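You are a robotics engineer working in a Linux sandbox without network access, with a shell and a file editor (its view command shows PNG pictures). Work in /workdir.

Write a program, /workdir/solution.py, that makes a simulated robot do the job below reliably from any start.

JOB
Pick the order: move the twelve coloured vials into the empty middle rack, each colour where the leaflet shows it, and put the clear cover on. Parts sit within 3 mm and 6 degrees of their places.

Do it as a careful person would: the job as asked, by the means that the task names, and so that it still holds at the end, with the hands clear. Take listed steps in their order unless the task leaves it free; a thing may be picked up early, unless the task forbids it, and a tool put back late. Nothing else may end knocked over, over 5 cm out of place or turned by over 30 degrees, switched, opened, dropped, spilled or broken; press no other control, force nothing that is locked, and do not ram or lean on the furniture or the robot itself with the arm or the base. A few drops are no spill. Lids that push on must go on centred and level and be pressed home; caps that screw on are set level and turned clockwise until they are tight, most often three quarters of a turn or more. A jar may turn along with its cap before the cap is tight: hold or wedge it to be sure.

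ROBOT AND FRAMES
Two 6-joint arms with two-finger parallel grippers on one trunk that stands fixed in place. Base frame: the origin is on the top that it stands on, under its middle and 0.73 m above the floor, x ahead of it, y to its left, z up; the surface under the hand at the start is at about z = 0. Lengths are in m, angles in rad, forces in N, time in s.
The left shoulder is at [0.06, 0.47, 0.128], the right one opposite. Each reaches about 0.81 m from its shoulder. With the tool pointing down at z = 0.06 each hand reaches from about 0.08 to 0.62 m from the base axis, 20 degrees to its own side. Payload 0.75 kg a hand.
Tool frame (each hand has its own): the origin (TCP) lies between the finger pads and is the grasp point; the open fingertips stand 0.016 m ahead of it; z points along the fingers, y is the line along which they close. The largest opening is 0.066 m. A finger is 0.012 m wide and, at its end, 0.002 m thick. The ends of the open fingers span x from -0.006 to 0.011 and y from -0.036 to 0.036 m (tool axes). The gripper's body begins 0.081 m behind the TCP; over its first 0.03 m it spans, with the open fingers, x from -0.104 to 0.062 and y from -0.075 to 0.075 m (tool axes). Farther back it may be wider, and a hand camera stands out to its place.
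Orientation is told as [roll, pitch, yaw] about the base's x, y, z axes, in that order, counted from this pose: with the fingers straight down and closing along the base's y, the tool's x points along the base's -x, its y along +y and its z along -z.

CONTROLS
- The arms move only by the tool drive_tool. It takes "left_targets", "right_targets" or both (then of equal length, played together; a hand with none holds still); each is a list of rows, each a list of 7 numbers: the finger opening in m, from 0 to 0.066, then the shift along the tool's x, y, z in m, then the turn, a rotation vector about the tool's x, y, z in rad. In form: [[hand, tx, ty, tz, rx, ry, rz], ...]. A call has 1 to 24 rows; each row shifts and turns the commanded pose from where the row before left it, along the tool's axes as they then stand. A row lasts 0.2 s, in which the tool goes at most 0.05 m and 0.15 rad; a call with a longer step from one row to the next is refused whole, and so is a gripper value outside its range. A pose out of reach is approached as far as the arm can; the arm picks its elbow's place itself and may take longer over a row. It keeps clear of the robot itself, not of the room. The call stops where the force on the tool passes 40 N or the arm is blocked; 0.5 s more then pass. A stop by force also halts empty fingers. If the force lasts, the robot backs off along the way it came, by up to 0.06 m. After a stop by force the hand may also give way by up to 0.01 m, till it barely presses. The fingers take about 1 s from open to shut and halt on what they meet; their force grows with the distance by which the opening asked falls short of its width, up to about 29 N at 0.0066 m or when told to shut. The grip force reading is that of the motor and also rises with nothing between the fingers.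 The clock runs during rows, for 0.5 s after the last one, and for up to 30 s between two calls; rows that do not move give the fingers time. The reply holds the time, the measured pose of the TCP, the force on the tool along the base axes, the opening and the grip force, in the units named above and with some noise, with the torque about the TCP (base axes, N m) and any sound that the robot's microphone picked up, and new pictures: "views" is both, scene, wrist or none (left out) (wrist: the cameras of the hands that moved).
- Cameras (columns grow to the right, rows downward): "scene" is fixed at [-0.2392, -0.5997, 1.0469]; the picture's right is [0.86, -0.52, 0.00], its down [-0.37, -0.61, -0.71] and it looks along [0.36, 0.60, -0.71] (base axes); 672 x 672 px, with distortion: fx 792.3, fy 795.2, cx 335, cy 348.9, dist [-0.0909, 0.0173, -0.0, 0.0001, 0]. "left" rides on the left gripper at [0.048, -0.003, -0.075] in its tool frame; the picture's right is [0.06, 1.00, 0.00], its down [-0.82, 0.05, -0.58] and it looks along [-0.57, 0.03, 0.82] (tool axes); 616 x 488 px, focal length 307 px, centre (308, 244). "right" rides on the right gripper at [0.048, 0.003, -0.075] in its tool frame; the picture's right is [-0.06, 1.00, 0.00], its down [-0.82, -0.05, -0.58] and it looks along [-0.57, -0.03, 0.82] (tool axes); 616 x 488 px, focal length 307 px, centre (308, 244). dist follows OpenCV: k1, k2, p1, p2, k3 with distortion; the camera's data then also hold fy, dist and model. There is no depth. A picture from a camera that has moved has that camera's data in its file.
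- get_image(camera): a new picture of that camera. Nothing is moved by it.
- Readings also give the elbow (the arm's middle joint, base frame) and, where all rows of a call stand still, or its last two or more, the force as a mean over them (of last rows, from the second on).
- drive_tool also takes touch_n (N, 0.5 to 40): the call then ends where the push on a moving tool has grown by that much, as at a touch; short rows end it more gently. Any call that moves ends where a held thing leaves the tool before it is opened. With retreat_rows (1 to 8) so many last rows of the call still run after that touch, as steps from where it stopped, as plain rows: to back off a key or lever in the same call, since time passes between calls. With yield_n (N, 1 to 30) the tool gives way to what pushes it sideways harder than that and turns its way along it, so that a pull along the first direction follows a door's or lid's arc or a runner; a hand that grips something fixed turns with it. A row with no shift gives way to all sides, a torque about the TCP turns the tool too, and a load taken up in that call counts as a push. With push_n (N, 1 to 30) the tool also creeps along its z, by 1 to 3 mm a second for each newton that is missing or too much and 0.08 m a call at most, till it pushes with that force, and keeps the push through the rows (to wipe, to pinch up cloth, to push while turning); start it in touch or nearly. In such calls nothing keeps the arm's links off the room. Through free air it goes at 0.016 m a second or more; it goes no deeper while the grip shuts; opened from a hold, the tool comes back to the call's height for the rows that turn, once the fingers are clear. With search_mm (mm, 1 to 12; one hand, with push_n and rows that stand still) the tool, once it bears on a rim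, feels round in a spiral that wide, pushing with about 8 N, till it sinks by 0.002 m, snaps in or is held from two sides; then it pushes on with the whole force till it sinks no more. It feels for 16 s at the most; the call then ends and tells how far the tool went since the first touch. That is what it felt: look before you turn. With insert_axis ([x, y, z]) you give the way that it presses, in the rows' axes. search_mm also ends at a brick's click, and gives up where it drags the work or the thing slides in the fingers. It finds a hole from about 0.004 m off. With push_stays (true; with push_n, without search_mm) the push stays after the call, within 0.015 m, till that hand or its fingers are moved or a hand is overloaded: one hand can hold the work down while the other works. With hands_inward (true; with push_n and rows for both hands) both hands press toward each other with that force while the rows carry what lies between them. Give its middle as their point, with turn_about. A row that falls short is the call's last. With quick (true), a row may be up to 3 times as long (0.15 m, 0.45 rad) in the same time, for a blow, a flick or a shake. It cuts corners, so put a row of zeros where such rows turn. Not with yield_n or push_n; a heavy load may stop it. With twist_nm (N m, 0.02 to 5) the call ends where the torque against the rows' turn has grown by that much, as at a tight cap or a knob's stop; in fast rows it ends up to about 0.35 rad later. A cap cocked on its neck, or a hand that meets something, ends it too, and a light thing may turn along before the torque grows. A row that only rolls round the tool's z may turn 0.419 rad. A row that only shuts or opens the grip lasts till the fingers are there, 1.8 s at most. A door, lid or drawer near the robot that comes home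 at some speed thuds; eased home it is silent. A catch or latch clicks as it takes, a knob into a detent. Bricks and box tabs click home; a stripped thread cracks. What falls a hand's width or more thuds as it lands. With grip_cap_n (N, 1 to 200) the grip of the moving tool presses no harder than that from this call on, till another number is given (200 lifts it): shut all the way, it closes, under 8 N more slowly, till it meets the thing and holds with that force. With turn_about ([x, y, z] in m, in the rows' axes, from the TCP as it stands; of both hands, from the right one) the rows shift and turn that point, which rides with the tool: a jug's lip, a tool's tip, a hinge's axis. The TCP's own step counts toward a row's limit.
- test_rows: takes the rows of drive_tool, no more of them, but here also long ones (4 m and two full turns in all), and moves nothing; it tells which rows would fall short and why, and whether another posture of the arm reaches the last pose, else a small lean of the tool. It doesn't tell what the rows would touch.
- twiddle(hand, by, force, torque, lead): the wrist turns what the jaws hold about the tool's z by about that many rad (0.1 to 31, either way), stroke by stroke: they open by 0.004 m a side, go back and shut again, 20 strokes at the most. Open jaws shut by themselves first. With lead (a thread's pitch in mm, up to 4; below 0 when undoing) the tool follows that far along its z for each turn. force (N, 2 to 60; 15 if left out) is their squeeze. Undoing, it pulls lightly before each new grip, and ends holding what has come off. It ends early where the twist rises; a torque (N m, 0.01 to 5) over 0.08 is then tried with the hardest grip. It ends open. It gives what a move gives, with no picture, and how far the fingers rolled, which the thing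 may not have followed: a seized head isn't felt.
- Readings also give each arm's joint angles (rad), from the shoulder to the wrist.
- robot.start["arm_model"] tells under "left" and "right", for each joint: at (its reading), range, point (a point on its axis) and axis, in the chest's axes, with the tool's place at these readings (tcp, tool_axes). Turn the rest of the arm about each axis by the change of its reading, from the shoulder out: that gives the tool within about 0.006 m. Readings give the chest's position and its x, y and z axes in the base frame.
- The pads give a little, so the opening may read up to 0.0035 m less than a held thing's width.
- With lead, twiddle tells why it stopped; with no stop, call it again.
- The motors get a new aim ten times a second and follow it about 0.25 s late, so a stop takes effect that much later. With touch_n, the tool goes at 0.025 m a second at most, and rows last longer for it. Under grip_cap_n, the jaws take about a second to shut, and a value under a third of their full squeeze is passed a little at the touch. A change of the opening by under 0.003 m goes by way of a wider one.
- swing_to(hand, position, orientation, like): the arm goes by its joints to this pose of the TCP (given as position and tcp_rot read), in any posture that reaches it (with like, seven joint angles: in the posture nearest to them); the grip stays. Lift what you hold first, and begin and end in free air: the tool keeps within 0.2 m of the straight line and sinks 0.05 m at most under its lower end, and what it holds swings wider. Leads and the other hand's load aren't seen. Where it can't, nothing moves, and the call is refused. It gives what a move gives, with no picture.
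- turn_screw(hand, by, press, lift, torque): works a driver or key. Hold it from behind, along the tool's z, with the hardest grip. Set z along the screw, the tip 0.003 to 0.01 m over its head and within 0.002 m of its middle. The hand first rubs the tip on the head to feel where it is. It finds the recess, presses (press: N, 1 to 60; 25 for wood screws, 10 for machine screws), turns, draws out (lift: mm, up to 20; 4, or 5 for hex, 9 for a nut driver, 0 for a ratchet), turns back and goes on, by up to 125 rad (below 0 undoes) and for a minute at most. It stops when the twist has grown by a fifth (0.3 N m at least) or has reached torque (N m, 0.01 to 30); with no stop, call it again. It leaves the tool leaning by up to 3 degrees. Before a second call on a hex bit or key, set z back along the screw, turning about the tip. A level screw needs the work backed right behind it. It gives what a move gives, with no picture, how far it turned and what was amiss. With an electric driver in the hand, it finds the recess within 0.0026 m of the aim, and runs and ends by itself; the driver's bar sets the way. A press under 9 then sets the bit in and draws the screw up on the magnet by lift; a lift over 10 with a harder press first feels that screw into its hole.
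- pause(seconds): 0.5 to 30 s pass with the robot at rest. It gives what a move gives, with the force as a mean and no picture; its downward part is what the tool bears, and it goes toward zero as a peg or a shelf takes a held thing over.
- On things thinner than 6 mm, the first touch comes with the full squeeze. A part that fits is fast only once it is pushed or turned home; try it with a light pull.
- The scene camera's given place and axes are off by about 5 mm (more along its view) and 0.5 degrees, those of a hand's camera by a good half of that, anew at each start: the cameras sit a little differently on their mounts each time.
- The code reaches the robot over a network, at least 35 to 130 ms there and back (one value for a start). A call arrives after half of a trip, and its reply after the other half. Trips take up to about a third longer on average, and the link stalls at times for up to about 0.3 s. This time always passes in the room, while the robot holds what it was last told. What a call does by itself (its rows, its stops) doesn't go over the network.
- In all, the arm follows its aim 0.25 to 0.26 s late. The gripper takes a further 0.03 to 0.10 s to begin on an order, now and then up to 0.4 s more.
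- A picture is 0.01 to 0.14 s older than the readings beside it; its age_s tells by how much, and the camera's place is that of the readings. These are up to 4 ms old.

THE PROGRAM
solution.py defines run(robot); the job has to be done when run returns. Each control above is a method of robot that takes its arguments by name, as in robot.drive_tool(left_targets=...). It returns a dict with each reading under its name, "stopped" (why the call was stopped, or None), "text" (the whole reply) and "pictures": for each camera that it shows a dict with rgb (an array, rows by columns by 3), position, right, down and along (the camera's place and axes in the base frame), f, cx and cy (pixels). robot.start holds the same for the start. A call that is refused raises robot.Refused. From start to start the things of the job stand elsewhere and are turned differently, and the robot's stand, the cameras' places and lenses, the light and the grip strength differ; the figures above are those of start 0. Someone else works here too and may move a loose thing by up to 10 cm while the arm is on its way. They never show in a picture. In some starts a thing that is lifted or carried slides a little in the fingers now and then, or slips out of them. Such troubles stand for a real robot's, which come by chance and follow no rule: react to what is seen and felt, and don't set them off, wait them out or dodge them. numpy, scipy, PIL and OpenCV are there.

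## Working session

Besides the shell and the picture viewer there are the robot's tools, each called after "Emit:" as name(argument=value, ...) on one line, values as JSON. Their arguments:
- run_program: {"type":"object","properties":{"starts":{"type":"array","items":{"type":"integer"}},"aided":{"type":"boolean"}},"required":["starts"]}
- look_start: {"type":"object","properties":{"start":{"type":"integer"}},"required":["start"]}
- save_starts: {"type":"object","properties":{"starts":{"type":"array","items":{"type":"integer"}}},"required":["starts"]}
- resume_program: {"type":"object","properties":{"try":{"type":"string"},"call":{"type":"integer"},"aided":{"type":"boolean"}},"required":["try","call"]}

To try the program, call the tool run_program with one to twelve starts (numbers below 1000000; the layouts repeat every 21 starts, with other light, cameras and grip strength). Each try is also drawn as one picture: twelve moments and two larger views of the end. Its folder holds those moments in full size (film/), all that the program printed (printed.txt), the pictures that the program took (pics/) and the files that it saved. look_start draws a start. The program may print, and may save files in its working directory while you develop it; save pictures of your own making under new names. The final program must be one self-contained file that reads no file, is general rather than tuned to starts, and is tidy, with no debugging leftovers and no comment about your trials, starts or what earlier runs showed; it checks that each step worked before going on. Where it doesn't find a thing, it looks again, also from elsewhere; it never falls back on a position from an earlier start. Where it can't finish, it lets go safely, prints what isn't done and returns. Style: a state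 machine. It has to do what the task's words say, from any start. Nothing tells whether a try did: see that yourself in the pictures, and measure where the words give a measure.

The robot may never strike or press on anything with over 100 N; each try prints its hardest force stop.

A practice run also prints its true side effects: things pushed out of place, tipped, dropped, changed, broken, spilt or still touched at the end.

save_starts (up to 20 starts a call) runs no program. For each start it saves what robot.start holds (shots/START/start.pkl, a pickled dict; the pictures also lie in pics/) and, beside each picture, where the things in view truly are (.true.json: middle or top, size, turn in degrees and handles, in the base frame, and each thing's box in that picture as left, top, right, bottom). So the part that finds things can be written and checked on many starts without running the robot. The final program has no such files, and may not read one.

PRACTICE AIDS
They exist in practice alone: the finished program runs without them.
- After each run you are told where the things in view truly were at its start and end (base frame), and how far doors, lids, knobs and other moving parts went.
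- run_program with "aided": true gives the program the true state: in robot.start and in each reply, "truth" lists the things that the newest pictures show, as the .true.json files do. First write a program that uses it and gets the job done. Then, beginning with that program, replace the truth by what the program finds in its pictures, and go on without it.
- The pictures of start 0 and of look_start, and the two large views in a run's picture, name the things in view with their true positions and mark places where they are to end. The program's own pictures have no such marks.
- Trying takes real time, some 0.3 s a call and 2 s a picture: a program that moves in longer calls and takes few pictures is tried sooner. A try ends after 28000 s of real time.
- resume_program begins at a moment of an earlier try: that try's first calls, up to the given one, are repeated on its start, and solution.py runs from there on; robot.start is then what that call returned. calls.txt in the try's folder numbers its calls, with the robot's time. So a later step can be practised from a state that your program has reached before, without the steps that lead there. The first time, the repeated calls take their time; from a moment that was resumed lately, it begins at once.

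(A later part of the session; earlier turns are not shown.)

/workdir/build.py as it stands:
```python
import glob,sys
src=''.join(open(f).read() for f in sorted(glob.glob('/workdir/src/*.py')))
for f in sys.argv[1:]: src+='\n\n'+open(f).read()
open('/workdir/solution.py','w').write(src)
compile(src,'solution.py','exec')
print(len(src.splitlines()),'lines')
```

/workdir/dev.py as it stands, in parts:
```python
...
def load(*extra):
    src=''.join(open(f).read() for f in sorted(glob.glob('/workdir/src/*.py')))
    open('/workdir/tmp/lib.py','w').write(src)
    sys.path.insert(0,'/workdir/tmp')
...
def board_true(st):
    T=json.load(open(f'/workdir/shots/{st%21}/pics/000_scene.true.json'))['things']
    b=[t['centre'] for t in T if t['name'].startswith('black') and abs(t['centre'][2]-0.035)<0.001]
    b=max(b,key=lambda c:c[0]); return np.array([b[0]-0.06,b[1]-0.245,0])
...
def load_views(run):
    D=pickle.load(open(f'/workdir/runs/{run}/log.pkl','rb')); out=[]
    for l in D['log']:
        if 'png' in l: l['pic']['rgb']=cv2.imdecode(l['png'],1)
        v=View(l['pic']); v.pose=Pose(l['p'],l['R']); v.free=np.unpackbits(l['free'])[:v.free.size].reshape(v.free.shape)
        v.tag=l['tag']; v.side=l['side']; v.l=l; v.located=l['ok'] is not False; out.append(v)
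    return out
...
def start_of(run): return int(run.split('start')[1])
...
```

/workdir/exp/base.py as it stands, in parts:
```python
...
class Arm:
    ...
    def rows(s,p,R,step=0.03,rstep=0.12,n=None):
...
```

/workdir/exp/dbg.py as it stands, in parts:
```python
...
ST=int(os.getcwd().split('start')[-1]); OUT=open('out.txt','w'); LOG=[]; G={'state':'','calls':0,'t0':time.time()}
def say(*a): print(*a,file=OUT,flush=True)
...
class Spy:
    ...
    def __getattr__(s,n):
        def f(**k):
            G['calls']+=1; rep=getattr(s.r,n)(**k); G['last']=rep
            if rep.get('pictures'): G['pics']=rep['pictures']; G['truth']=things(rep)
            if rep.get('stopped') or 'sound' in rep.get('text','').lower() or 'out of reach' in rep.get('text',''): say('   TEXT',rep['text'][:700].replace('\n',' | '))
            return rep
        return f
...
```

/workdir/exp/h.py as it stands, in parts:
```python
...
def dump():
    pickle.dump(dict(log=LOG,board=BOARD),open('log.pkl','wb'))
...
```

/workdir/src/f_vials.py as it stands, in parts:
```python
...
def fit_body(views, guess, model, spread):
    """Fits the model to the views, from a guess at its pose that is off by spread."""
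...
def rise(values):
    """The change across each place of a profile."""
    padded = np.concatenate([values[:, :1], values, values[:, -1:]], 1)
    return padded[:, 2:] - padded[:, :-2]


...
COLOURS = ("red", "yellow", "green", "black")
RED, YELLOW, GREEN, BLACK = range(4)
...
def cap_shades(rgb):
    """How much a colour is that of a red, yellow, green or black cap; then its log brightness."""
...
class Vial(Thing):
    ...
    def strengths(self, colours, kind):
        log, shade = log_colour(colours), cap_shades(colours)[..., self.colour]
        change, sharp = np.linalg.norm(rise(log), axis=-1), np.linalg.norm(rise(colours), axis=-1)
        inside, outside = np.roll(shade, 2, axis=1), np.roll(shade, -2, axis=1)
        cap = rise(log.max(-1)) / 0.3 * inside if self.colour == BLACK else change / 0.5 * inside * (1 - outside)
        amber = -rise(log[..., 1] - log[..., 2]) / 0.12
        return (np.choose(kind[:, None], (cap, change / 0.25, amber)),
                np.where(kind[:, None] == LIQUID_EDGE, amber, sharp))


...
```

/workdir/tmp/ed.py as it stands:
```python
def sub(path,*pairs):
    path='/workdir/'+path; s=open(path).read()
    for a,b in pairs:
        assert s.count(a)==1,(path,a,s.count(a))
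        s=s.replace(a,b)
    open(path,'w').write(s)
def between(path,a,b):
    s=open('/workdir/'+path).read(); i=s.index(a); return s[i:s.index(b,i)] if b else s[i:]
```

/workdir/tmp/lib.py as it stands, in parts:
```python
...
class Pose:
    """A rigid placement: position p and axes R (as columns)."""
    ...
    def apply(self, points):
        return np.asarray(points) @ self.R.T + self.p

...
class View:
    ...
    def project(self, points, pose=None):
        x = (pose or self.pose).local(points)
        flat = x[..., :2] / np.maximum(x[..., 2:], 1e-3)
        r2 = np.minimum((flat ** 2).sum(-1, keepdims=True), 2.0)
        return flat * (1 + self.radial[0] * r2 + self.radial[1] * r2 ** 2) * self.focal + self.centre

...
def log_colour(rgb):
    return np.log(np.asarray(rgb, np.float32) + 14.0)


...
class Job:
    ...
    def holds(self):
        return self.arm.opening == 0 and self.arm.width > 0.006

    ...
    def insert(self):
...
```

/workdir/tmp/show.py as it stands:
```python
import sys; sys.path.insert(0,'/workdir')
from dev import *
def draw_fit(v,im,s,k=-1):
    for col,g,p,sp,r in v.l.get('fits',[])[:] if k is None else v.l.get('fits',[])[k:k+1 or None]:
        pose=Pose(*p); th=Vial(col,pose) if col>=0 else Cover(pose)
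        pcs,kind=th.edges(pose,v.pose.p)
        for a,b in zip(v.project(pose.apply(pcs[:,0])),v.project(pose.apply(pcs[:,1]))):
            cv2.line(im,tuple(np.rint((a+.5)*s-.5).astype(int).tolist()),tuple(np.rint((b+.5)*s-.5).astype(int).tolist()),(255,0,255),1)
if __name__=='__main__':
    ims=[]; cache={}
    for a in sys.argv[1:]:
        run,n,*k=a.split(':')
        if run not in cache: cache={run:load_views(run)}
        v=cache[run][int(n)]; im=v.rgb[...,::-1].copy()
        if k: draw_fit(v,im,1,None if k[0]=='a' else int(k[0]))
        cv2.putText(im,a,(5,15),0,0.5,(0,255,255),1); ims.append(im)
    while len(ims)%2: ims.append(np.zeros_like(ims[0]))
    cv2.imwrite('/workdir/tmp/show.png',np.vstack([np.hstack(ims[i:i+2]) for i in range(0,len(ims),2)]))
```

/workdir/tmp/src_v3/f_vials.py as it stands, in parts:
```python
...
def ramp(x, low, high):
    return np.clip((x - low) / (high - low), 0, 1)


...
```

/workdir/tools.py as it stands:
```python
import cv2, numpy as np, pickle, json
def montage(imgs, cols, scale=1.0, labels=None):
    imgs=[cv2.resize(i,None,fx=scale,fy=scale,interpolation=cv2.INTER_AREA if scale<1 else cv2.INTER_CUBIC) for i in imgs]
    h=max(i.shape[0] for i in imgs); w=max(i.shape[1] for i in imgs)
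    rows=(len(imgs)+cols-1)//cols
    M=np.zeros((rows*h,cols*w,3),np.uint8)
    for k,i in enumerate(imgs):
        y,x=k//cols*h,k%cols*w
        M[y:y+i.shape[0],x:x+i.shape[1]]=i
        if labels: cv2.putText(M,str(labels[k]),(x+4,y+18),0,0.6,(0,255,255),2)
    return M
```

View /workdir/tmp/show.png

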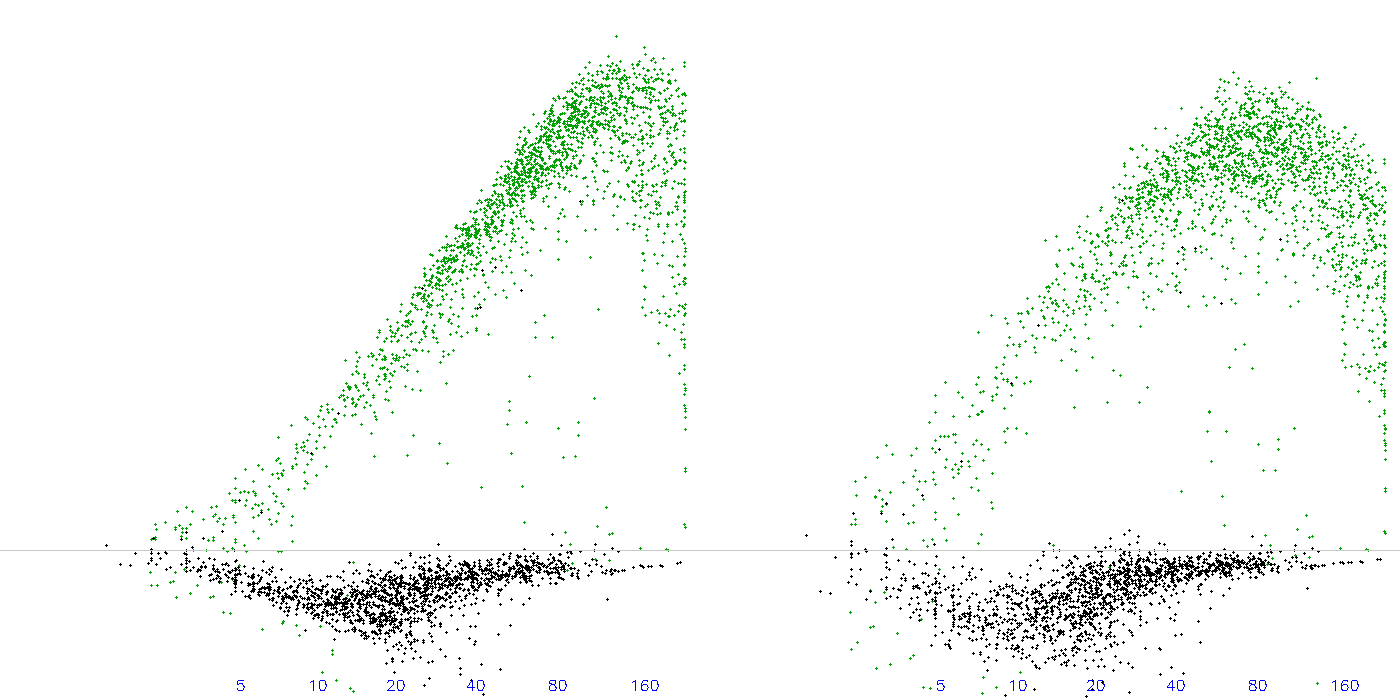

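```bash
cd /workdir && cat > tmp/reg.py <<'EOF'
import sys; sys.path.insert(0,'/workdir')
from dev import *
import os
out=[]
for run in sorted(os.path.basename(r) for r in glob.glob('runs/01[678]*')):
    if not os.path.exists(f'runs/{run}/log.pkl'): continue
    V=load_views(run); board=board_true(start_of(run))
    for n,v in enumerate(V):
        if 'fits' in v.l and v.tag in('take','carry','insert','set_down'):
            col,g,p,sp,r=v.l['fits'][0]
            if col<0: continue
            F=fit_body([v],Pose(*g),Vial(col,Pose(*g)),sp); c=F.pose.apply([0,0,-0.017])
            T=[np.array(t['centre'])-board for t in v.l['truth'] if 'vial' in t['name']]
            e=min([np.linalg.norm(t-c) for t in T],default=np.nan)
            out.append((run,n,v.tag,col,F.share,e*1000,0.006<v.l['width']<0.016))
pickle.dump(out,open(f'tmp/reg_{sys.argv[1]}.pkl','wb'))
for held in (0,1):
  for c in range(4):
    S=np.array([o[4:6] for o in out if o[3]==c and o[6]==held]); print('held' if held else 'free',COLOURS[c],len(S),'share',np.percentile(S[:,0],[0,2,10,50]),'<0.4:',(S[:,0]<0.4).sum(),'err',np.nanpercentile(S[:,1],[50,90,99,100]))
print([(o[0][4:],o[1],o[2],o[3],round(float(o[4]),2)) for o in out if o[4]<0.45])
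EOF
python3 tmp/reg.py a; cat > tmp/e1.py <<'EOF'
import sys; sys.path.insert(0,'/workdir/tmp')
from ed import *
sub('src/f_vials.py',
(between('src/f_vials.py','        log, shade = log_colour(colours), cap_shades(colours)[..., self.colour]','        amber = -rise'),
'''        log, shades = log_colour(colours), cap_shades(colours)
        change, sharp = np.linalg.norm(rise(log), axis=-1), np.linalg.norm(rise(colours), axis=-1)
        own, level = shades[..., self.colour] * (self.colour != BLACK), shades[..., 4]
        dark = shades[..., BLACK] if self.colour == BLACK else ramp(level, 3.9, 3.5)  # as any cap is in the hand's shadow
        cap = np.maximum(change / 0.5 * np.roll(own, 2, axis=1) * (1 - np.roll(own, -2, axis=1)),
                         rise(level) / 0.3 * np.roll(dark, 2, axis=1))
'''))
EOF
python3 tmp/e1.py; python3 tmp/reg.py b
```

```text
free red 160 share [0.04 0.46 0.59 0.81] <0.4: 2 err [ 0.6   1.29  3.55 17.12]
free yellow 120 share [0.41 0.47 0.55 0.82] <0.4: 0 err [0.44 1.13 1.5  1.87]
free green 315 share [0.14 0.55 0.73 0.85] <0.4: 1 err [0.96 2.2  4.92 9.68]
free black 148 share [0.5  0.55 0.68 0.88] <0.4: 0 err [0.59 1.37 2.24 2.94]
held red 198 share [0.4  0.6  0.69 0.82] <0.4: 0 err [ 0.94  1.86  4.98 11.25]
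held yellow 171 share [0.54 0.62 0.68 0.79] <0.4: 0 err [0.81 1.42 2.02 2.14]
held green 354 share [0.28 0.61 0.7  0.77] <0.4: 1 err [1.15 2.44 3.86 5.65]
held black 195 share [0.7  0.76 0.81 0.88] <0.4: 0 err [1.19 1.99 2.63 2.9 ]
[('start115', 180, 'set_down', 2, 0.4), ('start115', 182, 'take', 2, 0.44), ('start210', 68, 'carry', 0, 0.4), ('start210', 71, 'set_down', 0, 0.04), ('start229', 56, 'insert', 0, 0.36), ('start234', 73, 'take', 2, 0.14), ('start235', 44, 'insert', 1, 0.41), ('start8', 34, 'carry', 2, 0.28)]
free red 160 share [0.   0.51 0.68 0.84] <0.4: 2 err [ 0.6   1.33  3.59 17.51]
free yellow 120 share [0.45 0.5  0.59 0.82] <0.4: 0 err [0.45 1.14 1.8  4.  ]
free green 315 share [0.4  0.63 0.76 0.85] <0.4: 0 err [0.96 2.2  4.92 9.68]
free black 148 share [0.5  0.55 0.68 0.88] <0.4: 0 err [0.59 1.37 2.24 2.94]
held red 198 share [0.4  0.68 0.79 0.88] <0.4: 0 err [ 0.95  1.88  4.97 11.25]
held yellow 171 share [0.68 0.75 0.78 0.89] <0.4: 0 err [0.85 1.48 1.92 2.14]
held green 354 share [0.55 0.68 0.73 0.85] <0.4: 0 err [1.16 2.44 4.09 5.65]
held black 195 share [0.7  0.76 0.81 0.88] <0.4: 0 err [1.19 1.99 2.63 2.9 ]
[('start115', 180, 'set_down', 2, 0.4), ('start115', 182, 'take', 2, 0.44), ('start210', 68, 'carry', 0, 0.4), ('start210', 71, 'set_down', 0, 0.0), ('start229', 56, 'insert', 0, 0.36)]
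```

```bash
cd /workdir && python3 - <<'EOF'
import pickle,numpy as np
A,B=(pickle.load(open(f'tmp/reg_{k}.pkl','rb')) for k in 'ab')
for a,b in zip(A,B):
    if abs(a[5]-b[5])>0.5: print(a[:4],a[6],np.round([a[4],b[4],a[5],b[5]],2))
EOF
```

```text
('016_start115', 226, 'take', 1) False [0.59 0.5  0.44 4.  ]
('017_start229', 65, 'insert', 1) True [0.76 0.89 0.55 1.13]
('018_start234', 65, 'insert', 1) True [0.68 0.76 0.18 0.77]
```

```bash
cd /workdir && python3 - <<'EOF'
import sys; sys.path.insert(0,'/workdir'); sys.path.insert(0,'/workdir/tmp')
from dev import *
from show import draw_fit
V=load_views('016_start115'); v=V[226]; col,g,p,sp,r=v.l['fits'][0]
F=fit_body([v],Pose(*g),Vial(col,Pose(*g)),sp); print(Pose(*g).p,Pose(*p).p,F.pose.p,np.sqrt(np.diag(sp)))
v.l['fits']=[(col,g,(F.pose.p,F.pose.R),sp,0)]
s=4; im=cv2.resize(v.rgb[...,::-1],None,fx=s,fy=s,interpolation=cv2.INTER_CUBIC).copy(); a=im.copy(); draw_fit(v,im,s)
u=(v.project(F.pose.p)*s).astype(int); c=lambda im:im[max(u[1]-250,0):u[1]+250,max(u[0]-250,0):u[0]+250]
cv2.imwrite('tmp/show.png',np.hstack([c(a),c(im)]))
EOF
```

```text
[-0.03  0.25  0.05] [-0.03  0.25  0.05] [-0.03  0.25  0.05] [0.   0.   0.   0.   0.   0.03]
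```

View /workdir/tmp/show.png

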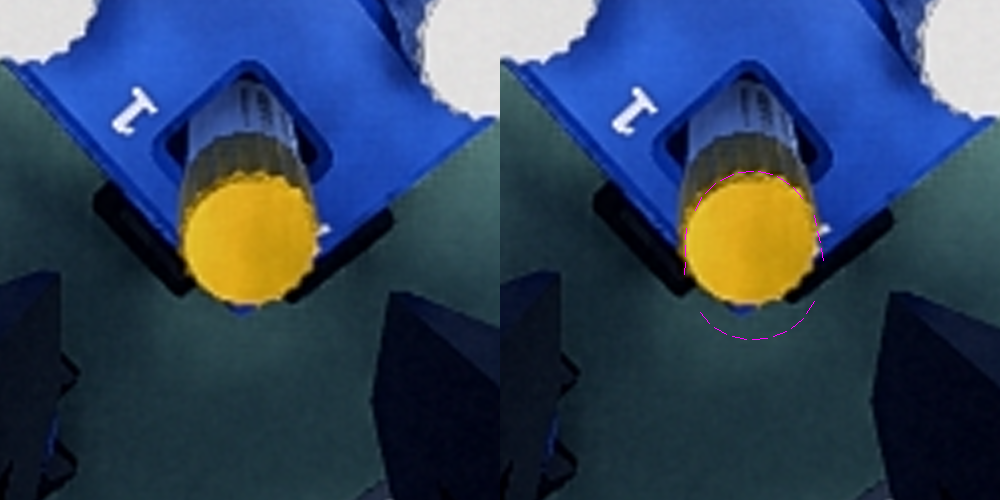

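```bash
cd /workdir && grep -n -A22 "CHOOSE_COVER" runs/018_start8/out.txt | head -30 | cut -c1-210; echo; grep -n -A30 "CHOOSE_COVER" runs/014_start8/out.txt | head -50 | cut -c1-210; grep -h "TROUBLE" runs/01[2-8]*/out.txt | sort | uniq -c
```

```text
300:CHOOSE_COVER call 482 t 640.3 real 950
301-   -> TAKE right None [-107.  -166.     7.9] well 11 val -0.6 beta 10.0 hold [11.7  0.  59.8] tool [-108.  -165.3   68.8] q [ 1.1  0.3  1.8  0.2  1.  -1.4]
302-TAKE call 482 t 640.3 real 951
303-   arrive [-0.4 -2.9  1.2] z 84
304-   pic 102 right loc False [0. 0. 0. 0. 0. 0.] (0.39, 23)
305-   fit pic 102 0.75 step [-0.1 -0.5 -0.2  0.1  0.9  1.3] tilt 0.1 err(tool) [0.3 0.5 0.7] true tilt 0
306-   creep r [ 1.  -0.7  0.5 -0.6] t [ 1.3  0.6 -0.3 -1.5] z [12.  7.  3. -0.] F [4. 3. 3. 3.]
307-CARRY call 491 t 657.0 real 975
308-   held pic 103 0.86 step [-0.3  0.4  0.3  1.9 -0.9 -1.6] tilt 0.5 err(tool) [-0.5  1.2  0.5] true tilt 1 
309-PUT_COVER call 491 t 657.0 real 975
310-   arrive [ 1.1 -1.  11.5] z 132
311-   held pic 104 0.65 step [ 0.  -0.   0.  -0.2 -1.3  0.3] tilt 0.9 err(tool) [0.4 0.2 0.4] true tilt 1 
312-   held pic 105 0.68 step [-0.  -0.1 -0.  -1.4  0.6 -0.5] tilt 0.2 err(tool) [ 0.  -0.2 -0. ] true tilt 0 
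313-   creep r [-0.2  0.1 -0.3  0.5  0.3 -0.1  0.2  0.2  0.4  0.5  0.5] t [-0.2 -0.4 -0.2 -0.4  0.   0.3  0.3  0.3  0.1  0.1  0.1] z [27. 22. 19. 18. 12.  7.  7.  7.  7.  7.  7.] F [ 1.  2.  1.  2.  3.  6.  8. 
314-   creep r [-1.6 -0.  -0.5 -0.8 -0.   0.4 -0.9  0.2] t [ 5.8  4.  -0.2 -1.   0.5 -0.3 -0.3 -1.5] z [-11. -12. -11. -11.  -9.  -7.  -4.   3.] F [-1.  1. -3. -2. -2. -3. -4. -1.]
315-CHECK_COVER call 514 t 679.9 real 1028
316-   arrive [-0.6  0.9 -1.5] z 170
317-   arrive [-1.1 -2.4 13.9] z 181
318-   arrive [-1.  -0.8  0.3] z 160
319-   arrive [-0.1 -0.2  6.5] z 174
320-   fit pic 110 0.74 step [-0.7 -0.4 -1.1  4.3 -5.5  0.5] tilt 0.4 err(tool) [ 0.1 -0.5  0.6] true tilt 0
321:CHOOSE_COVER call 519 t 692.1 real 1049
322-FINISH call 519 t 692.1 real 1049
323-   arrive [-3.3  3.1  1.7] z 206
324-END call 520 real 1055 troubles 0 rss 306 cpu 38

264:CHOOSE_COVER call 505 t 640.0 real 1023
265-   -> TAKE right None [-107.  -166.     7.6] well 11 val -0.6 beta 10.0 hold [12.2  0.  62.2] tool [-107.9 -165.3   71. ] q [ 1.1  0.3  1.8  0.2  1.  -1.4]
266-TAKE call 505 t 640.0 real 1023
267-   pic 101 right loc False [0. 0. 0. 0. 0. 0.] (0.43, 21)
268-   fit pic 101 0.72 step [-0.4 -0.5  0.4  0.5  0.7  1.8] tilt 0.1 err(tool) [0.1 0.6 0.5] true tilt 0
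269-   creep r [-0.1  0.1 -0.5 -0.3 -0.2  0.7] t [-0.5 -0.5 -0.8 -0.6 -0.3  1.4] z [18. 13.  9.  6.  2. -0.] F [3. 3. 3. 2. 3. 4.]
270-CARRY call 516 t 658.0 real 1045
271-   held pic 102 0.82 step [-0.1  0.1  0.2  1.4  1.4 -1. ] tilt 0.4 err(tool) [-0.6  1.3  0. ] true tilt 0 
272-PUT_COVER call 516 t 658.0 real 1045
273-   held pic 103 0.71 step [ 0.   0.2 -0.1  3.1 -0.5 -2.9] tilt 0.4 err(tool) [ 0.4 -0.4  0.5] true tilt 1 
274-   held pic 104 0.53 step [  1.1   3.6  -7.3  74.6 -31.6  24.8] tilt 4.2 err(tool) [-1.5 -0.2  2. ] true tilt 0 [0.32, 0.53, 0.38, 0.44, 0.2, 0.28, 0.21, 0.4]
275-CARRY call 519 t 665.1 real 1058
276-   held pic 105 0.51 step [ 0.3  0.4 -0.2  4.8 -6.8  9.8] tilt 4.3 err(tool) [-1.5 -0.1  1.5] true tilt 1 [0.51, 0.61, 0.49, 0.38, 0.33, 0.44, 0.22, 0.34]
277-   -> SET_DOWN right None [ 1.1  1.6 75.3] well 11 val 0.0 beta 5.0 hold [ 9.7 -1.4 68.6] tool [-109.6 -163.1   77.2] q [ 1.2  0.3  1.7  0.1  1.1 -1.2]
278-SET_DOWN call 519 t 665.1 real 1058
279-   held pic 106 0.76 step [  1.1  -2.2   0.8 -48.7 -16.2 -20.5] tilt 1.9 err(tool) [-0.6  0.6  0.5] true tilt 4 
280-   TEXT time: 671.8 | left_position: [0.2517, 0.4379, 0.2211] | left_tcp_rot: [0.009, 0.023, -0.043] | left_wrist_force: [1.2, -0.7, -0.9] | left_torque: [0.0, 0.02, 0.0] | left_opening: 0.0222 | left_grip_
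281-  TROUBLE Trouble('the right arm stopped: stopped in row 6 (right hand): the held thing left the tool; the commanded pose is now the measured one')
282-RECOVER call 522 t 671.8 real 1069
283-SURVEY call 522 t 671.8 real 1069
284-  TROUBLE Trouble('there is no free way')
285-RECOVER call 522 t 671.8 real 1069
286-SURVEY call 522 t 671.8 real 1069
287-  TROUBLE Trouble('there is no free way')
288-RECOVER call 522 t 671.8 real 1069
289-SURVEY call 522 t 671.8 real 1069
290-  TROUBLE Trouble('there is no free way')
291-RECOVER call 522 t 671.8 real 1069
292-SURVEY call 522 t 671.8 real 1069
293-  TROUBLE Trouble('there is no free way')
294-RECOVER call 522 t 671.8 real 1070
      1   TROUBLE AttributeError("'NoneType' object has no attribute 'spheres'")
      3   TROUBLE OutOfReach('the left arm falls short')
      1   TROUBLE Trouble('no yellow vial is in sight')
      1   TROUBLE Trouble('the leaflet cannot be read')
     16   TROUBLE Trouble('the left arm stopped: out of reach')
      2   TROUBLE Trouble('the rack does not look like the leaflet')
      1   TROUBLE Trouble('the right arm stopped: stopped in row 6 (right hand): the held thing left the tool; the commanded pose is now the measured one')
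      1   TROUBLE Trouble('the thing is not where it was put')
      5   TROUBLE Trouble('the thing to take is not where it was')
      1   TROUBLE Trouble('the vial sticks in its well')
     32   TROUBLE Trouble('there is no free way')
```

```bash
cd /workdir && cat > exp/fault.py <<'EOF'
# test only: lets go of the load at random moments, as a slip would
FR=np.random.default_rng(ST); G.update(drops=0,cdrops=0,crows=0,cat=int(FR.integers(2,40)))
RATE=0.006; MAXD=2
class Faulty(Spy):
    def drive_tool(s,**k):
        J=G.get('job'); key=[x for x in k if x.endswith('_targets')][0]; rows=k[key]; at=None
        if J and J.hold is not None and J.holds() and rows[0][0]==0:
            if J.thing is J.cover:
                if G['cdrops']<1 and G['crows']+len(rows)>G['cat']: at=G['cat']-G['crows']; G['cdrops']+=1
                G['crows']+=len(rows)
            elif G['drops']<MAXD and len(rows)>1:
                hit=np.flatnonzero(FR.random(len(rows))<RATE)
                if len(hit): at=int(hit[0]); G['drops']+=1
        if at is None: return Spy.__getattr__(s,'drive_tool')(**k)
        at=min(at,20); more=(rows[at:at+2]+[[0.0]*7]*2)[:2]
        k[key]=rows[:at]+[[0.02]+r[1:] for r in more]+[[0.0]*7]; k['views']='none'
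        rep=dict(Spy.__getattr__(s,'drive_tool')(**k)); rep['stopped']='TEST: the held thing left the tool'
        say('   DROP at row',at,'of',len(rows),'width',rep[J.arm.side+'_opening'])
        return rep
_init=Job.__init__
def init(J,robot): _init(J,Faulty(robot.r)); G['job']=J
Job.__init__=init
EOF
python3 build.py exp/dbg.py exp/fault.py
```

```text
1973 lines
```

Emit:
run_program(starts=[243,245,247,251,253,254], aided=true)

```text
start 243: the program ran to its end; ended at 2173 s after 931 calls; force stops 0; side effects: none; picture: runs/019_start243/film.png
truly, at the start (base frame, m): red capped vial middle [0.482, 0.341, 0.024], turned -56.0 degrees; black capped vial middle [0.4, 0.335, 0.035], turned -76.0 degrees; green capped vial middle [0.4, 0.245, 0.035], turned -134.0 degrees; yellow capped vial middle [0.373, 0.275, 0.035], turned -68.0 degrees; yellow capped vial middle [0.307, 0.335, 0.035], turned -139.0 degrees; green capped vial middle [0.195, 0.325, 0.024], turned 86.0 degrees; red capped vial middle [0.215, 0.375, 0.032], turned -23.0 degrees; black capped vial middle [0.253, 0.245, 0.035], turned -88.0 degrees; black capped vial middle [0.46, 0.031, 0.032], turned -12.0 degrees; red capped vial middle [0.336, -0.054, 0.032], turned 28.0 degrees; green capped vial middle [0.346, 0.0, 0.032], turned -19.0 degrees; yellow capped vial middle [0.424, 0.05, 0.032], turned 9.0 degrees; clear rack cover middle [0.212, -0.124, 0.038], turned 117.0 degrees; twelve well dispatch rack middle [0.34, 0.09, 0.021], turned -90.0 degrees; white capped vial middle [0.373, -0.095, 0.035], turned -132.0 degrees; white capped vial middle [0.4, -0.065, 0.035], turned -94.0 degrees
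truly, at the end (base frame, m): red capped vial middle [0.366, 0.136, 0.035], turned -85.0 degrees; black capped vial middle [0.401, 0.345, 0.039], turned 43.0 degrees; green capped vial middle [0.34, 0.136, 0.035], turned -88.0 degrees; yellow capped vial middle [0.367, 0.105, 0.035], turned -18.0 degrees; yellow capped vial middle [0.313, 0.135, 0.035], turned -96.0 degrees; green capped vial middle [0.313, 0.105, 0.035], turned 128.0 degrees; red capped vial middle [0.34, 0.075, 0.035], turned 10.0 degrees; black capped vial middle [0.313, 0.075, 0.035], turned -99.0 degrees; black capped vial middle [0.34, 0.106, 0.035], turned 79.0 degrees; red capped vial middle [0.367, 0.045, 0.035], turned -4.0 degrees; green capped vial middle [0.367, 0.075, 0.035], turned -52.0 degrees; yellow capped vial middle [0.34, 0.045, 0.035], turned 11.0 degrees; clear rack cover middle [0.212, -0.124, 0.038], turned 117.0 degrees; yellow towel middle [0.295, -0.375, 0.027], its own corners [[0.219, -0.305, 0.007], [0.303, -0.398, 0.003], [0.358, -0.494, 0.003], [0.24, -0.336, 0.027]], 21% lying open; white capped vial middle [0.28, 0.335, 0.035], turned -101.0 degrees; white capped vial middle [0.253, 0.305, 0.035], turned -134.0 degrees
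INSERT: TEST: the held thing left the tool
INSERT: TEST: the held thing left the tool
CHOOSE: no black vial is in sight
CHOOSE: no vial that is needed can be reached
CHOOSE: no vial that is needed can be reached
CHOOSE: no vial that is needed can be reached
CHOOSE: no vial that is needed can be reached
CHOOSE: no vial that is needed can be reached
CHOOSE: no vial that is needed can be reached
CHOOSE: no vial that is needed can be reached
CHOOSE: no vial that is needed can be reached
CHOOSE: no vial that is needed can be reached
CHOOSE: no vial that is needed can be reached
CHOOSE: no vial that is needed can be reached
CHOOSE: no vial that is needed can be reached
CHOOSE: no vial that is needed can be reached
CHOOSE: no vial that is needed can be reached
Not done: wells C4
Not done: the cover is not on.

start 245: the program ran to its end; ended at 2246 s after 927 calls; force stops 0; side effects: none; picture: runs/019_start245/film.png
truly, at the start (base frame, m): red capped vial middle [0.448, 0.204, 0.012], turned 37.0 degrees; black capped vial middle [0.35, 0.285, 0.035], turned -76.0 degrees; green capped vial middle [0.35, 0.195, 0.035], turned -134.0 degrees; yellow capped vial middle [0.323, 0.225, 0.035], turned -68.0 degrees; yellow capped vial middle [0.257, 0.285, 0.035], turned -139.0 degrees; green capped vial middle [0.187, 0.319, 0.032], turned 179.0 degrees; red capped vial middle [0.131, 0.301, 0.006], turned 84.0 degrees; black capped vial middle [0.203, 0.195, 0.035], turned -88.0 degrees; black capped vial middle [0.448, -0.116, 0.015], turned 79.0 degrees; red capped vial middle [0.339, -0.26, 0.032], turned -111.0 degrees; green capped vial middle [0.257, -0.28, 0.024], turned -162.0 degrees; yellow capped vial middle [0.454, -0.154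, 0.006], turned -93.0 degrees; clear rack cover middle [0.126, -0.135, 0.035], turned -63.0 degrees; white capped vial middle [0.35, 0.255, 0.035], turned -58.0 degrees; white capped vial middle [0.323, 0.255, 0.035], turned -121.0 degrees; white capped vial middle [0.323, 0.285, 0.035], turned -152.0 degrees
truly, at the end (base frame, m): red capped vial middle [0.317, 0.086, 0.035], turned -136.0 degrees; black capped vial middle [0.263, 0.026, 0.035], turned -16.0 degrees; green capped vial middle [0.29, 0.086, 0.035], turned -88.0 degrees; yellow capped vial middle [0.301, 0.056, 0.039], turned -88.0 degrees; yellow capped vial middle [0.257, 0.285, 0.035], turned -139.0 degrees; green capped vial middle [0.263, 0.056, 0.035], turned -123.0 degrees; red capped vial middle [0.29, 0.026, 0.035], turned 74.0 degrees; black capped vial middle [0.203, 0.195, 0.035], turned -88.0 degrees; black capped vial middle [0.263, -0.005, 0.035], turned 132.0 degrees; red capped vial middle [0.316, -0.005, 0.035], turned 11.0 degrees; green capped vial middle [0.317, 0.025, 0.035], turned -149.0 degrees; yellow capped vial middle [0.29, -0.004, 0.035], turned 26.0 degrees; clear rack cover middle [0.07, -0.135, 0.03], turned -54.0 degrees; yellow towel middle [0.245, -0.426, 0.027], its own corners [[0.169, -0.355, 0.007], [0.253, -0.448, 0.003], [0.308, -0.544, 0.003], [0.19, -0.386, 0.027]], 21% lying open; white capped vial middle [0.23, 0.285, 0.035], turned -101.0 degrees; white capped vial middle [0.323, 0.286, 0.035], turned -152.0 degrees
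SET_DOWN: TEST: the held thing left the tool
INSERT: TEST: the held thing left the tool
CHOOSE: no vial that is needed can be reached
CHOOSE: no vial that is needed can be reached
CHOOSE: no vial that is needed can be reached
CHOOSE: no vial that is needed can be reached
CHOOSE: no vial that is needed can be reached
CHOOSE: no vial that is needed can be reached
CHOOSE: no vial that is needed can be reached
CHOOSE: no vial that is needed can be reached
CHOOSE: no vial that is needed can be reached
CHOOSE: no vial that is needed can be reached
Not done: wells A2, B2, C1
Not done: the cover is not on.

start 247: the program ran to its end; ended at 1250 s after 722 calls; force stops 0; side effects: none; picture: runs/019_start247/film.png
truly, at the start (base frame, m): red capped vial middle [0.464, 0.161, 0.032], turned 42.0 degrees; black capped vial middle [0.4, 0.235, 0.035], turned -76.0 degrees; green capped vial middle [0.494, 0.224, 0.024], turned -22.0 degrees; yellow capped vial middle [0.373, 0.175, 0.035], turned -68.0 degrees; yellow capped vial middle [0.307, 0.235, 0.035], turned -139.0 degrees; green capped vial middle [0.231, 0.315, 0.024], turned -174.0 degrees; red capped vial middle [0.18, 0.251, 0.006], turned -84.0 degrees; black capped vial middle [0.192, 0.157, 0.024], turned 37.0 degrees; black capped vial middle [0.441, -0.132, 0.032], turned 15.0 degrees; red capped vial middle [0.4, -0.195, 0.035], turned -63.0 degrees; green capped vial middle [0.359, -0.298, 0.032], turned -85.0 degrees; yellow capped vial middle [0.351, -0.122, 0.032], turned -40.0 degrees; clear rack cover middle [0.256, -0.261, 0.038], turned -111.0 degrees; white capped vial middle [0.307, 0.175, 0.035], turned -66.0 degrees; white capped vial middle [0.28, 0.145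, 0.035], turned -64.0 degrees; white capped vial middle [0.28, 0.175, 0.035], turned -25.0 degrees
truly, at the end (base frame, m): yellow capped vial middle [0.313, 0.035, 0.035], turned 67.0 degrees; yellow capped vial middle [0.367, 0.005, 0.035], turned -101.0 degrees; green capped vial middle [0.313, 0.005, 0.035], turned 99.0 degrees; red capped vial middle [0.367, 0.035, 0.035], turned 33.0 degrees; black capped vial middle [0.313, -0.025, 0.035], turned 115.0 degrees; black capped vial middle [0.313, -0.056, 0.035], turned 12.0 degrees; red capped vial middle [0.368, -0.055, 0.035], turned -30.0 degrees; green capped vial middle [0.367, -0.025, 0.035], turned -26.0 degrees; yellow capped vial middle [0.341, -0.055, 0.035], turned -102.0 degrees; clear rack cover middle [0.341, -0.011, 0.053], turned -90.0 degrees; yellow towel middle [0.295, -0.475, 0.027], its own corners [[0.219, -0.405, 0.007], [0.303, -0.498, 0.003], [0.358, -0.594, 0.003], [0.24, -0.436, 0.027]], 21% lying open; white capped vial middle [0.28, 0.235, 0.035], turned -101.0 degrees; white capped vial middle [0.401, -0.255, 0.035], turned -145.0 degrees; white capped vial middle [0.253, 0.205, 0.035], turned -134.0 degrees; white capped vial middle [0.374, -0.225, 0.035], turned -36.0 degrees; white capped vial middle [0.307, 0.205, 0.035], turned -100.0 degrees
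TAKE: TEST: the held thing left the tool
SET_DOWN: TEST: the held thing left the tool
TAKE: the thing to take is not where it was
CHOOSE: no black vial is in sight
CHOOSE: no black vial is in sight
PUT_COVER: TEST: the held thing left the tool
The order is picked and covered.

start 251: the program ran to its end; ended at 2256 s after 903 calls; force stops 0; side effects: none; picture: runs/019_start251/film.png
truly, at the start (base frame, m): red capped vial middle [0.412, 0.288, 0.032], turned 91.0 degrees; black capped vial middle [0.35, 0.335, 0.035], turned -76.0 degrees; green capped vial middle [0.35, 0.245, 0.035], turned -134.0 degrees; yellow capped vial middle [0.323, 0.275, 0.035], turned -68.0 degrees; yellow capped vial middle [0.257, 0.335, 0.035], turned -139.0 degrees; green capped vial middle [0.23, 0.305, 0.035], turned -71.0 degrees; red capped vial middle [0.132, 0.344, 0.024], turned -173.0 degrees; black capped vial middle [0.131, 0.259, 0.006], turned 93.0 degrees; black capped vial middle [0.41, -0.122, 0.032], turned -110.0 degrees; red capped vial middle [0.202, -0.047, 0.032], turned 69.0 degrees; green capped vial middle [0.329, -0.008, 0.014], turned 178.0 degrees; yellow capped vial middle [0.33, -0.24, 0.01], turned 179.0 degrees; clear rack cover middle [0.177, -0.168, 0.038], turned -155.0 degrees; yellow towel middle [0.245, -0.376, 0.027], its own corners [[0.169, -0.306, 0.007], [0.253, -0.398, 0.003], [0.308, -0.494, 0.003], [0.19, -0.336, 0.027]], 21% lying open; white capped vial middle [0.323, 0.335, 0.035], turned -152.0 degrees; white capped vial middle [0.377, 0.335, 0.035], turned -123.0 degrees
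truly, at the end (base frame, m): red capped vial middle [0.317, 0.136, 0.035], turned 33.0 degrees; black capped vial middle [0.291, 0.09, 0.039], turned 1.0 degrees; green capped vial middle [0.317, 0.076, 0.035], turned 92.0 degrees; yellow capped vial middle [0.317, 0.106, 0.035], turned -9.0 degrees; yellow capped vial middle [0.263, 0.135, 0.035], turned -97.0 degrees; green capped vial middle [0.29, 0.136, 0.035], turned -29.0 degrees; red capped vial middle [0.132, 0.344, 0.024], turned -173.0 degrees; black capped vial middle [0.13, 0.208, 0.007], turned 104.0 degrees; black capped vial middle [0.263, 0.046, 0.035], turned 71.0 degrees; red capped vial middle [0.318, 0.045, 0.035], turned 55.0 degrees; green capped vial middle [0.263, 0.106, 0.035], turned -24.0 degrees; yellow capped vial middle [0.29, 0.046, 0.035], turned 147.0 degrees; clear rack cover middle [0.177, -0.168, 0.038], turned -155.0 degrees; yellow towel middle [0.245, -0.376, 0.026], its own corners [[0.169, -0.306, 0.007], [0.253, -0.398, 0.003], [0.308, -0.494, 0.003], [0.19, -0.336, 0.027]], 21% lying open; white capped vial middle [0.23, 0.335, 0.035], turned -101.0 degrees; white capped vial middle [0.323, 0.336, 0.035], turned -152.0 degrees
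SET_DOWN: TEST: the held thing left the tool
INSERT: TEST: the held thing left the tool
TAKE: the thing to take is not where it was
TAKE: the grip missed
SET_DOWN: the thing is not where it was put
CHOOSE: no vial that is needed can be reached
CHOOSE: no vial that is needed can be reached
CHOOSE: no vial that is needed can be reached
CHOOSE: no vial that is needed can be reached
CHOOSE: no vial that is needed can be reached
CHOOSE: no vial that is needed can be reached
CHOOSE: no vial that is needed can be reached
CHOOSE: no vial that is needed can be reached
CHOOSE: no vial that is needed can be reached
Not done: wells B2, B3, C3
Not done: the cover is not on.

start 253: the program ran to its end; ended at 861 s after 579 calls; force stops 0; side effects: none; picture: runs/019_start253/film.png
truly, at the start (base frame, m): red capped vial middle [0.456, 0.068, 0.032], turned 173.0 degrees; black capped vial middle [0.4, 0.135, 0.035], turned -76.0 degrees; green capped vial middle [0.4, 0.045, 0.035], turned -134.0 degrees; yellow capped vial middle [0.373, 0.075, 0.035], turned -68.0 degrees; yellow capped vial middle [0.307, 0.135, 0.035], turned -139.0 degrees; green capped vial middle [0.195, 0.094, 0.024], turned 45.0 degrees; red capped vial middle [0.253, 0.135, 0.035], turned -105.0 degrees; black capped vial middle [0.216, 0.052, 0.032], turned -78.0 degrees; black capped vial middle [0.443, -0.233, 0.032], turned -15.0 degrees; red capped vial middle [0.408, -0.391, 0.032], turned 146.0 degrees; green capped vial middle [0.313, -0.434, 0.024], turned 175.0 degrees; yellow capped vial middle [0.354, -0.239, 0.032], turned -90.0 degrees; clear rack cover middle [0.28, -0.31, 0.038], turned -90.0 degrees; white capped vial middle [0.373, -0.325, 0.035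], turned -36.0 degrees; white capped vial middle [0.373, -0.295, 0.035], turned -132.0 degrees; white capped vial middle [0.4, -0.355, 0.035], turned -145.0 degrees
truly, at the end (base frame, m): red capped vial middle [0.341, -0.124, 0.035], turned 145.0 degrees; black capped vial middle [0.341, -0.094, 0.035], turned -133.0 degrees; green capped vial middle [0.341, -0.064, 0.035], turned -150.0 degrees; yellow capped vial middle [0.314, -0.064, 0.035], turned -69.0 degrees; yellow capped vial middle [0.368, -0.094, 0.035], turned -97.0 degrees; green capped vial middle [0.314, -0.094, 0.035], turned 1.0 degrees; red capped vial middle [0.368, -0.064, 0.035], turned -118.0 degrees; black capped vial middle [0.314, -0.124, 0.035], turned -79.0 degrees; black capped vial middle [0.314, -0.155, 0.035], turned -36.0 degrees; red capped vial middle [0.368, -0.155, 0.035], turned 101.0 degrees; green capped vial middle [0.368, -0.125, 0.035], turned -93.0 degrees; yellow capped vial middle [0.341, -0.155, 0.035], turned 168.0 degrees; clear rack cover middle [0.341, -0.109, 0.053], turned -91.0 degrees; yellow towel middle [0.295, -0.575, 0.027], its own corners [[0.219, -0.505, 0.007], [0.303, -0.598, 0.003], [0.358, -0.694, 0.003], [0.24, -0.536, 0.027]], 21% lying open; white capped vial middle [0.4, -0.355, 0.035], turned -145.0 degrees; white capped vial middle [0.373, -0.325, 0.035], turned -36.0 degrees
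INSERT: TEST: the held thing left the tool
INSERT: TEST: the held thing left the tool
PUT_COVER: TEST: the held thing left the tool
The order is picked and covered.

start 254: the program ran to its end; ended at 2199 s after 923 calls; force stops 0; side effects: none; picture: runs/019_start254/film.png
truly, at the start (base frame, m): red capped vial middle [0.427, 0.105, 0.035], turned -118.0 degrees; black capped vial middle [0.4, 0.135, 0.035], turned -76.0 degrees; green capped vial middle [0.4, 0.045, 0.035], turned -134.0 degrees; yellow capped vial middle [0.373, 0.075, 0.035], turned -68.0 degrees; yellow capped vial middle [0.307, 0.135, 0.035], turned -139.0 degrees; green capped vial middle [0.28, 0.105, 0.035], turned -71.0 degrees; red capped vial middle [0.213, 0.189, 0.032], turned 86.0 degrees; black capped vial middle [0.253, 0.045, 0.035], turned -88.0 degrees; black capped vial middle [0.486, -0.215, 0.024], turned -148.0 degrees; red capped vial middle [0.288, -0.398, 0.032], turned 159.0 degrees; green capped vial middle [0.382, -0.444, 0.006], turned 4.0 degrees; yellow capped vial middle [0.327, -0.318, 0.032], turned -83.0 degrees; clear rack cover middle [0.245, -0.295, 0.038], turned 100.0 degrees; white capped vial middle [0.28, 0.045, 0.035], turned -64.0 degrees; white capped vial middle [0.28, 0.075, 0.035], turned -25.0 degrees; white capped vial middle [0.307, 0.075, 0.035], turned -66.0 degrees
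truly, at the end (base frame, m): red capped vial middle [0.367, -0.065, 0.035], turned 180.0 degrees; black capped vial middle [0.313, -0.126, 0.035], turned -120.0 degrees; green capped vial middle [0.313, -0.096, 0.035], turned -60.0 degrees; yellow capped vial middle [0.345, -0.08, 0.039], turned 1.0 degrees; yellow capped vial middle [0.313, -0.066, 0.035], turned -66.0 degrees; green capped vial middle [0.28, 0.106, 0.035], turned -71.0 degrees; red capped vial middle [0.34, -0.125, 0.035], turned 12.0 degrees; black capped vial middle [0.253, 0.045, 0.035], turned -88.0 degrees; black capped vial middle [0.313, -0.156, 0.035], turned -86.0 degrees; red capped vial middle [0.367, -0.155, 0.035], turned -124.0 degrees; green capped vial middle [0.367, -0.125, 0.035], turned -50.0 degrees; yellow capped vial middle [0.367, -0.095, 0.035], turned -113.0 degrees; clear rack cover middle [0.245, -0.295, 0.038], turned 100.0 degrees; yellow towel middle [0.295, -0.576, 0.027], its own corners [[0.219, -0.506, 0.007], [0.303, -0.598, 0.003], [0.358, -0.694, 0.003], [0.24, -0.536, 0.027]], 21% lying open; white capped vial middle [0.4, -0.355, 0.035], turned -145.0 degrees; white capped vial middle [0.373, -0.325, 0.035], turned -36.0 degrees
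INSERT: TEST: the held thing left the tool
INSERT: TEST: the held thing left the tool
CHOOSE: no vial that is needed can be reached
CHOOSE: no vial that is needed can be reached
CHOOSE: no vial that is needed can be reached
CHOOSE: no vial that is needed can be reached
CHOOSE: no vial that is needed can be reached
CHOOSE: no vial that is needed can be reached
CHOOSE: no vial that is needed can be reached
CHOOSE: no vial that is needed can be reached
CHOOSE: no vial that is needed can be reached
CHOOSE: no vial that is needed can be reached
CHOOSE: no vial that is needed can be reached
CHOOSE: no vial that is needed can be reached
CHOOSE: no vial that is needed can be reached
Not done: wells B1, B2, B4
Not done: the cover is not on.
```

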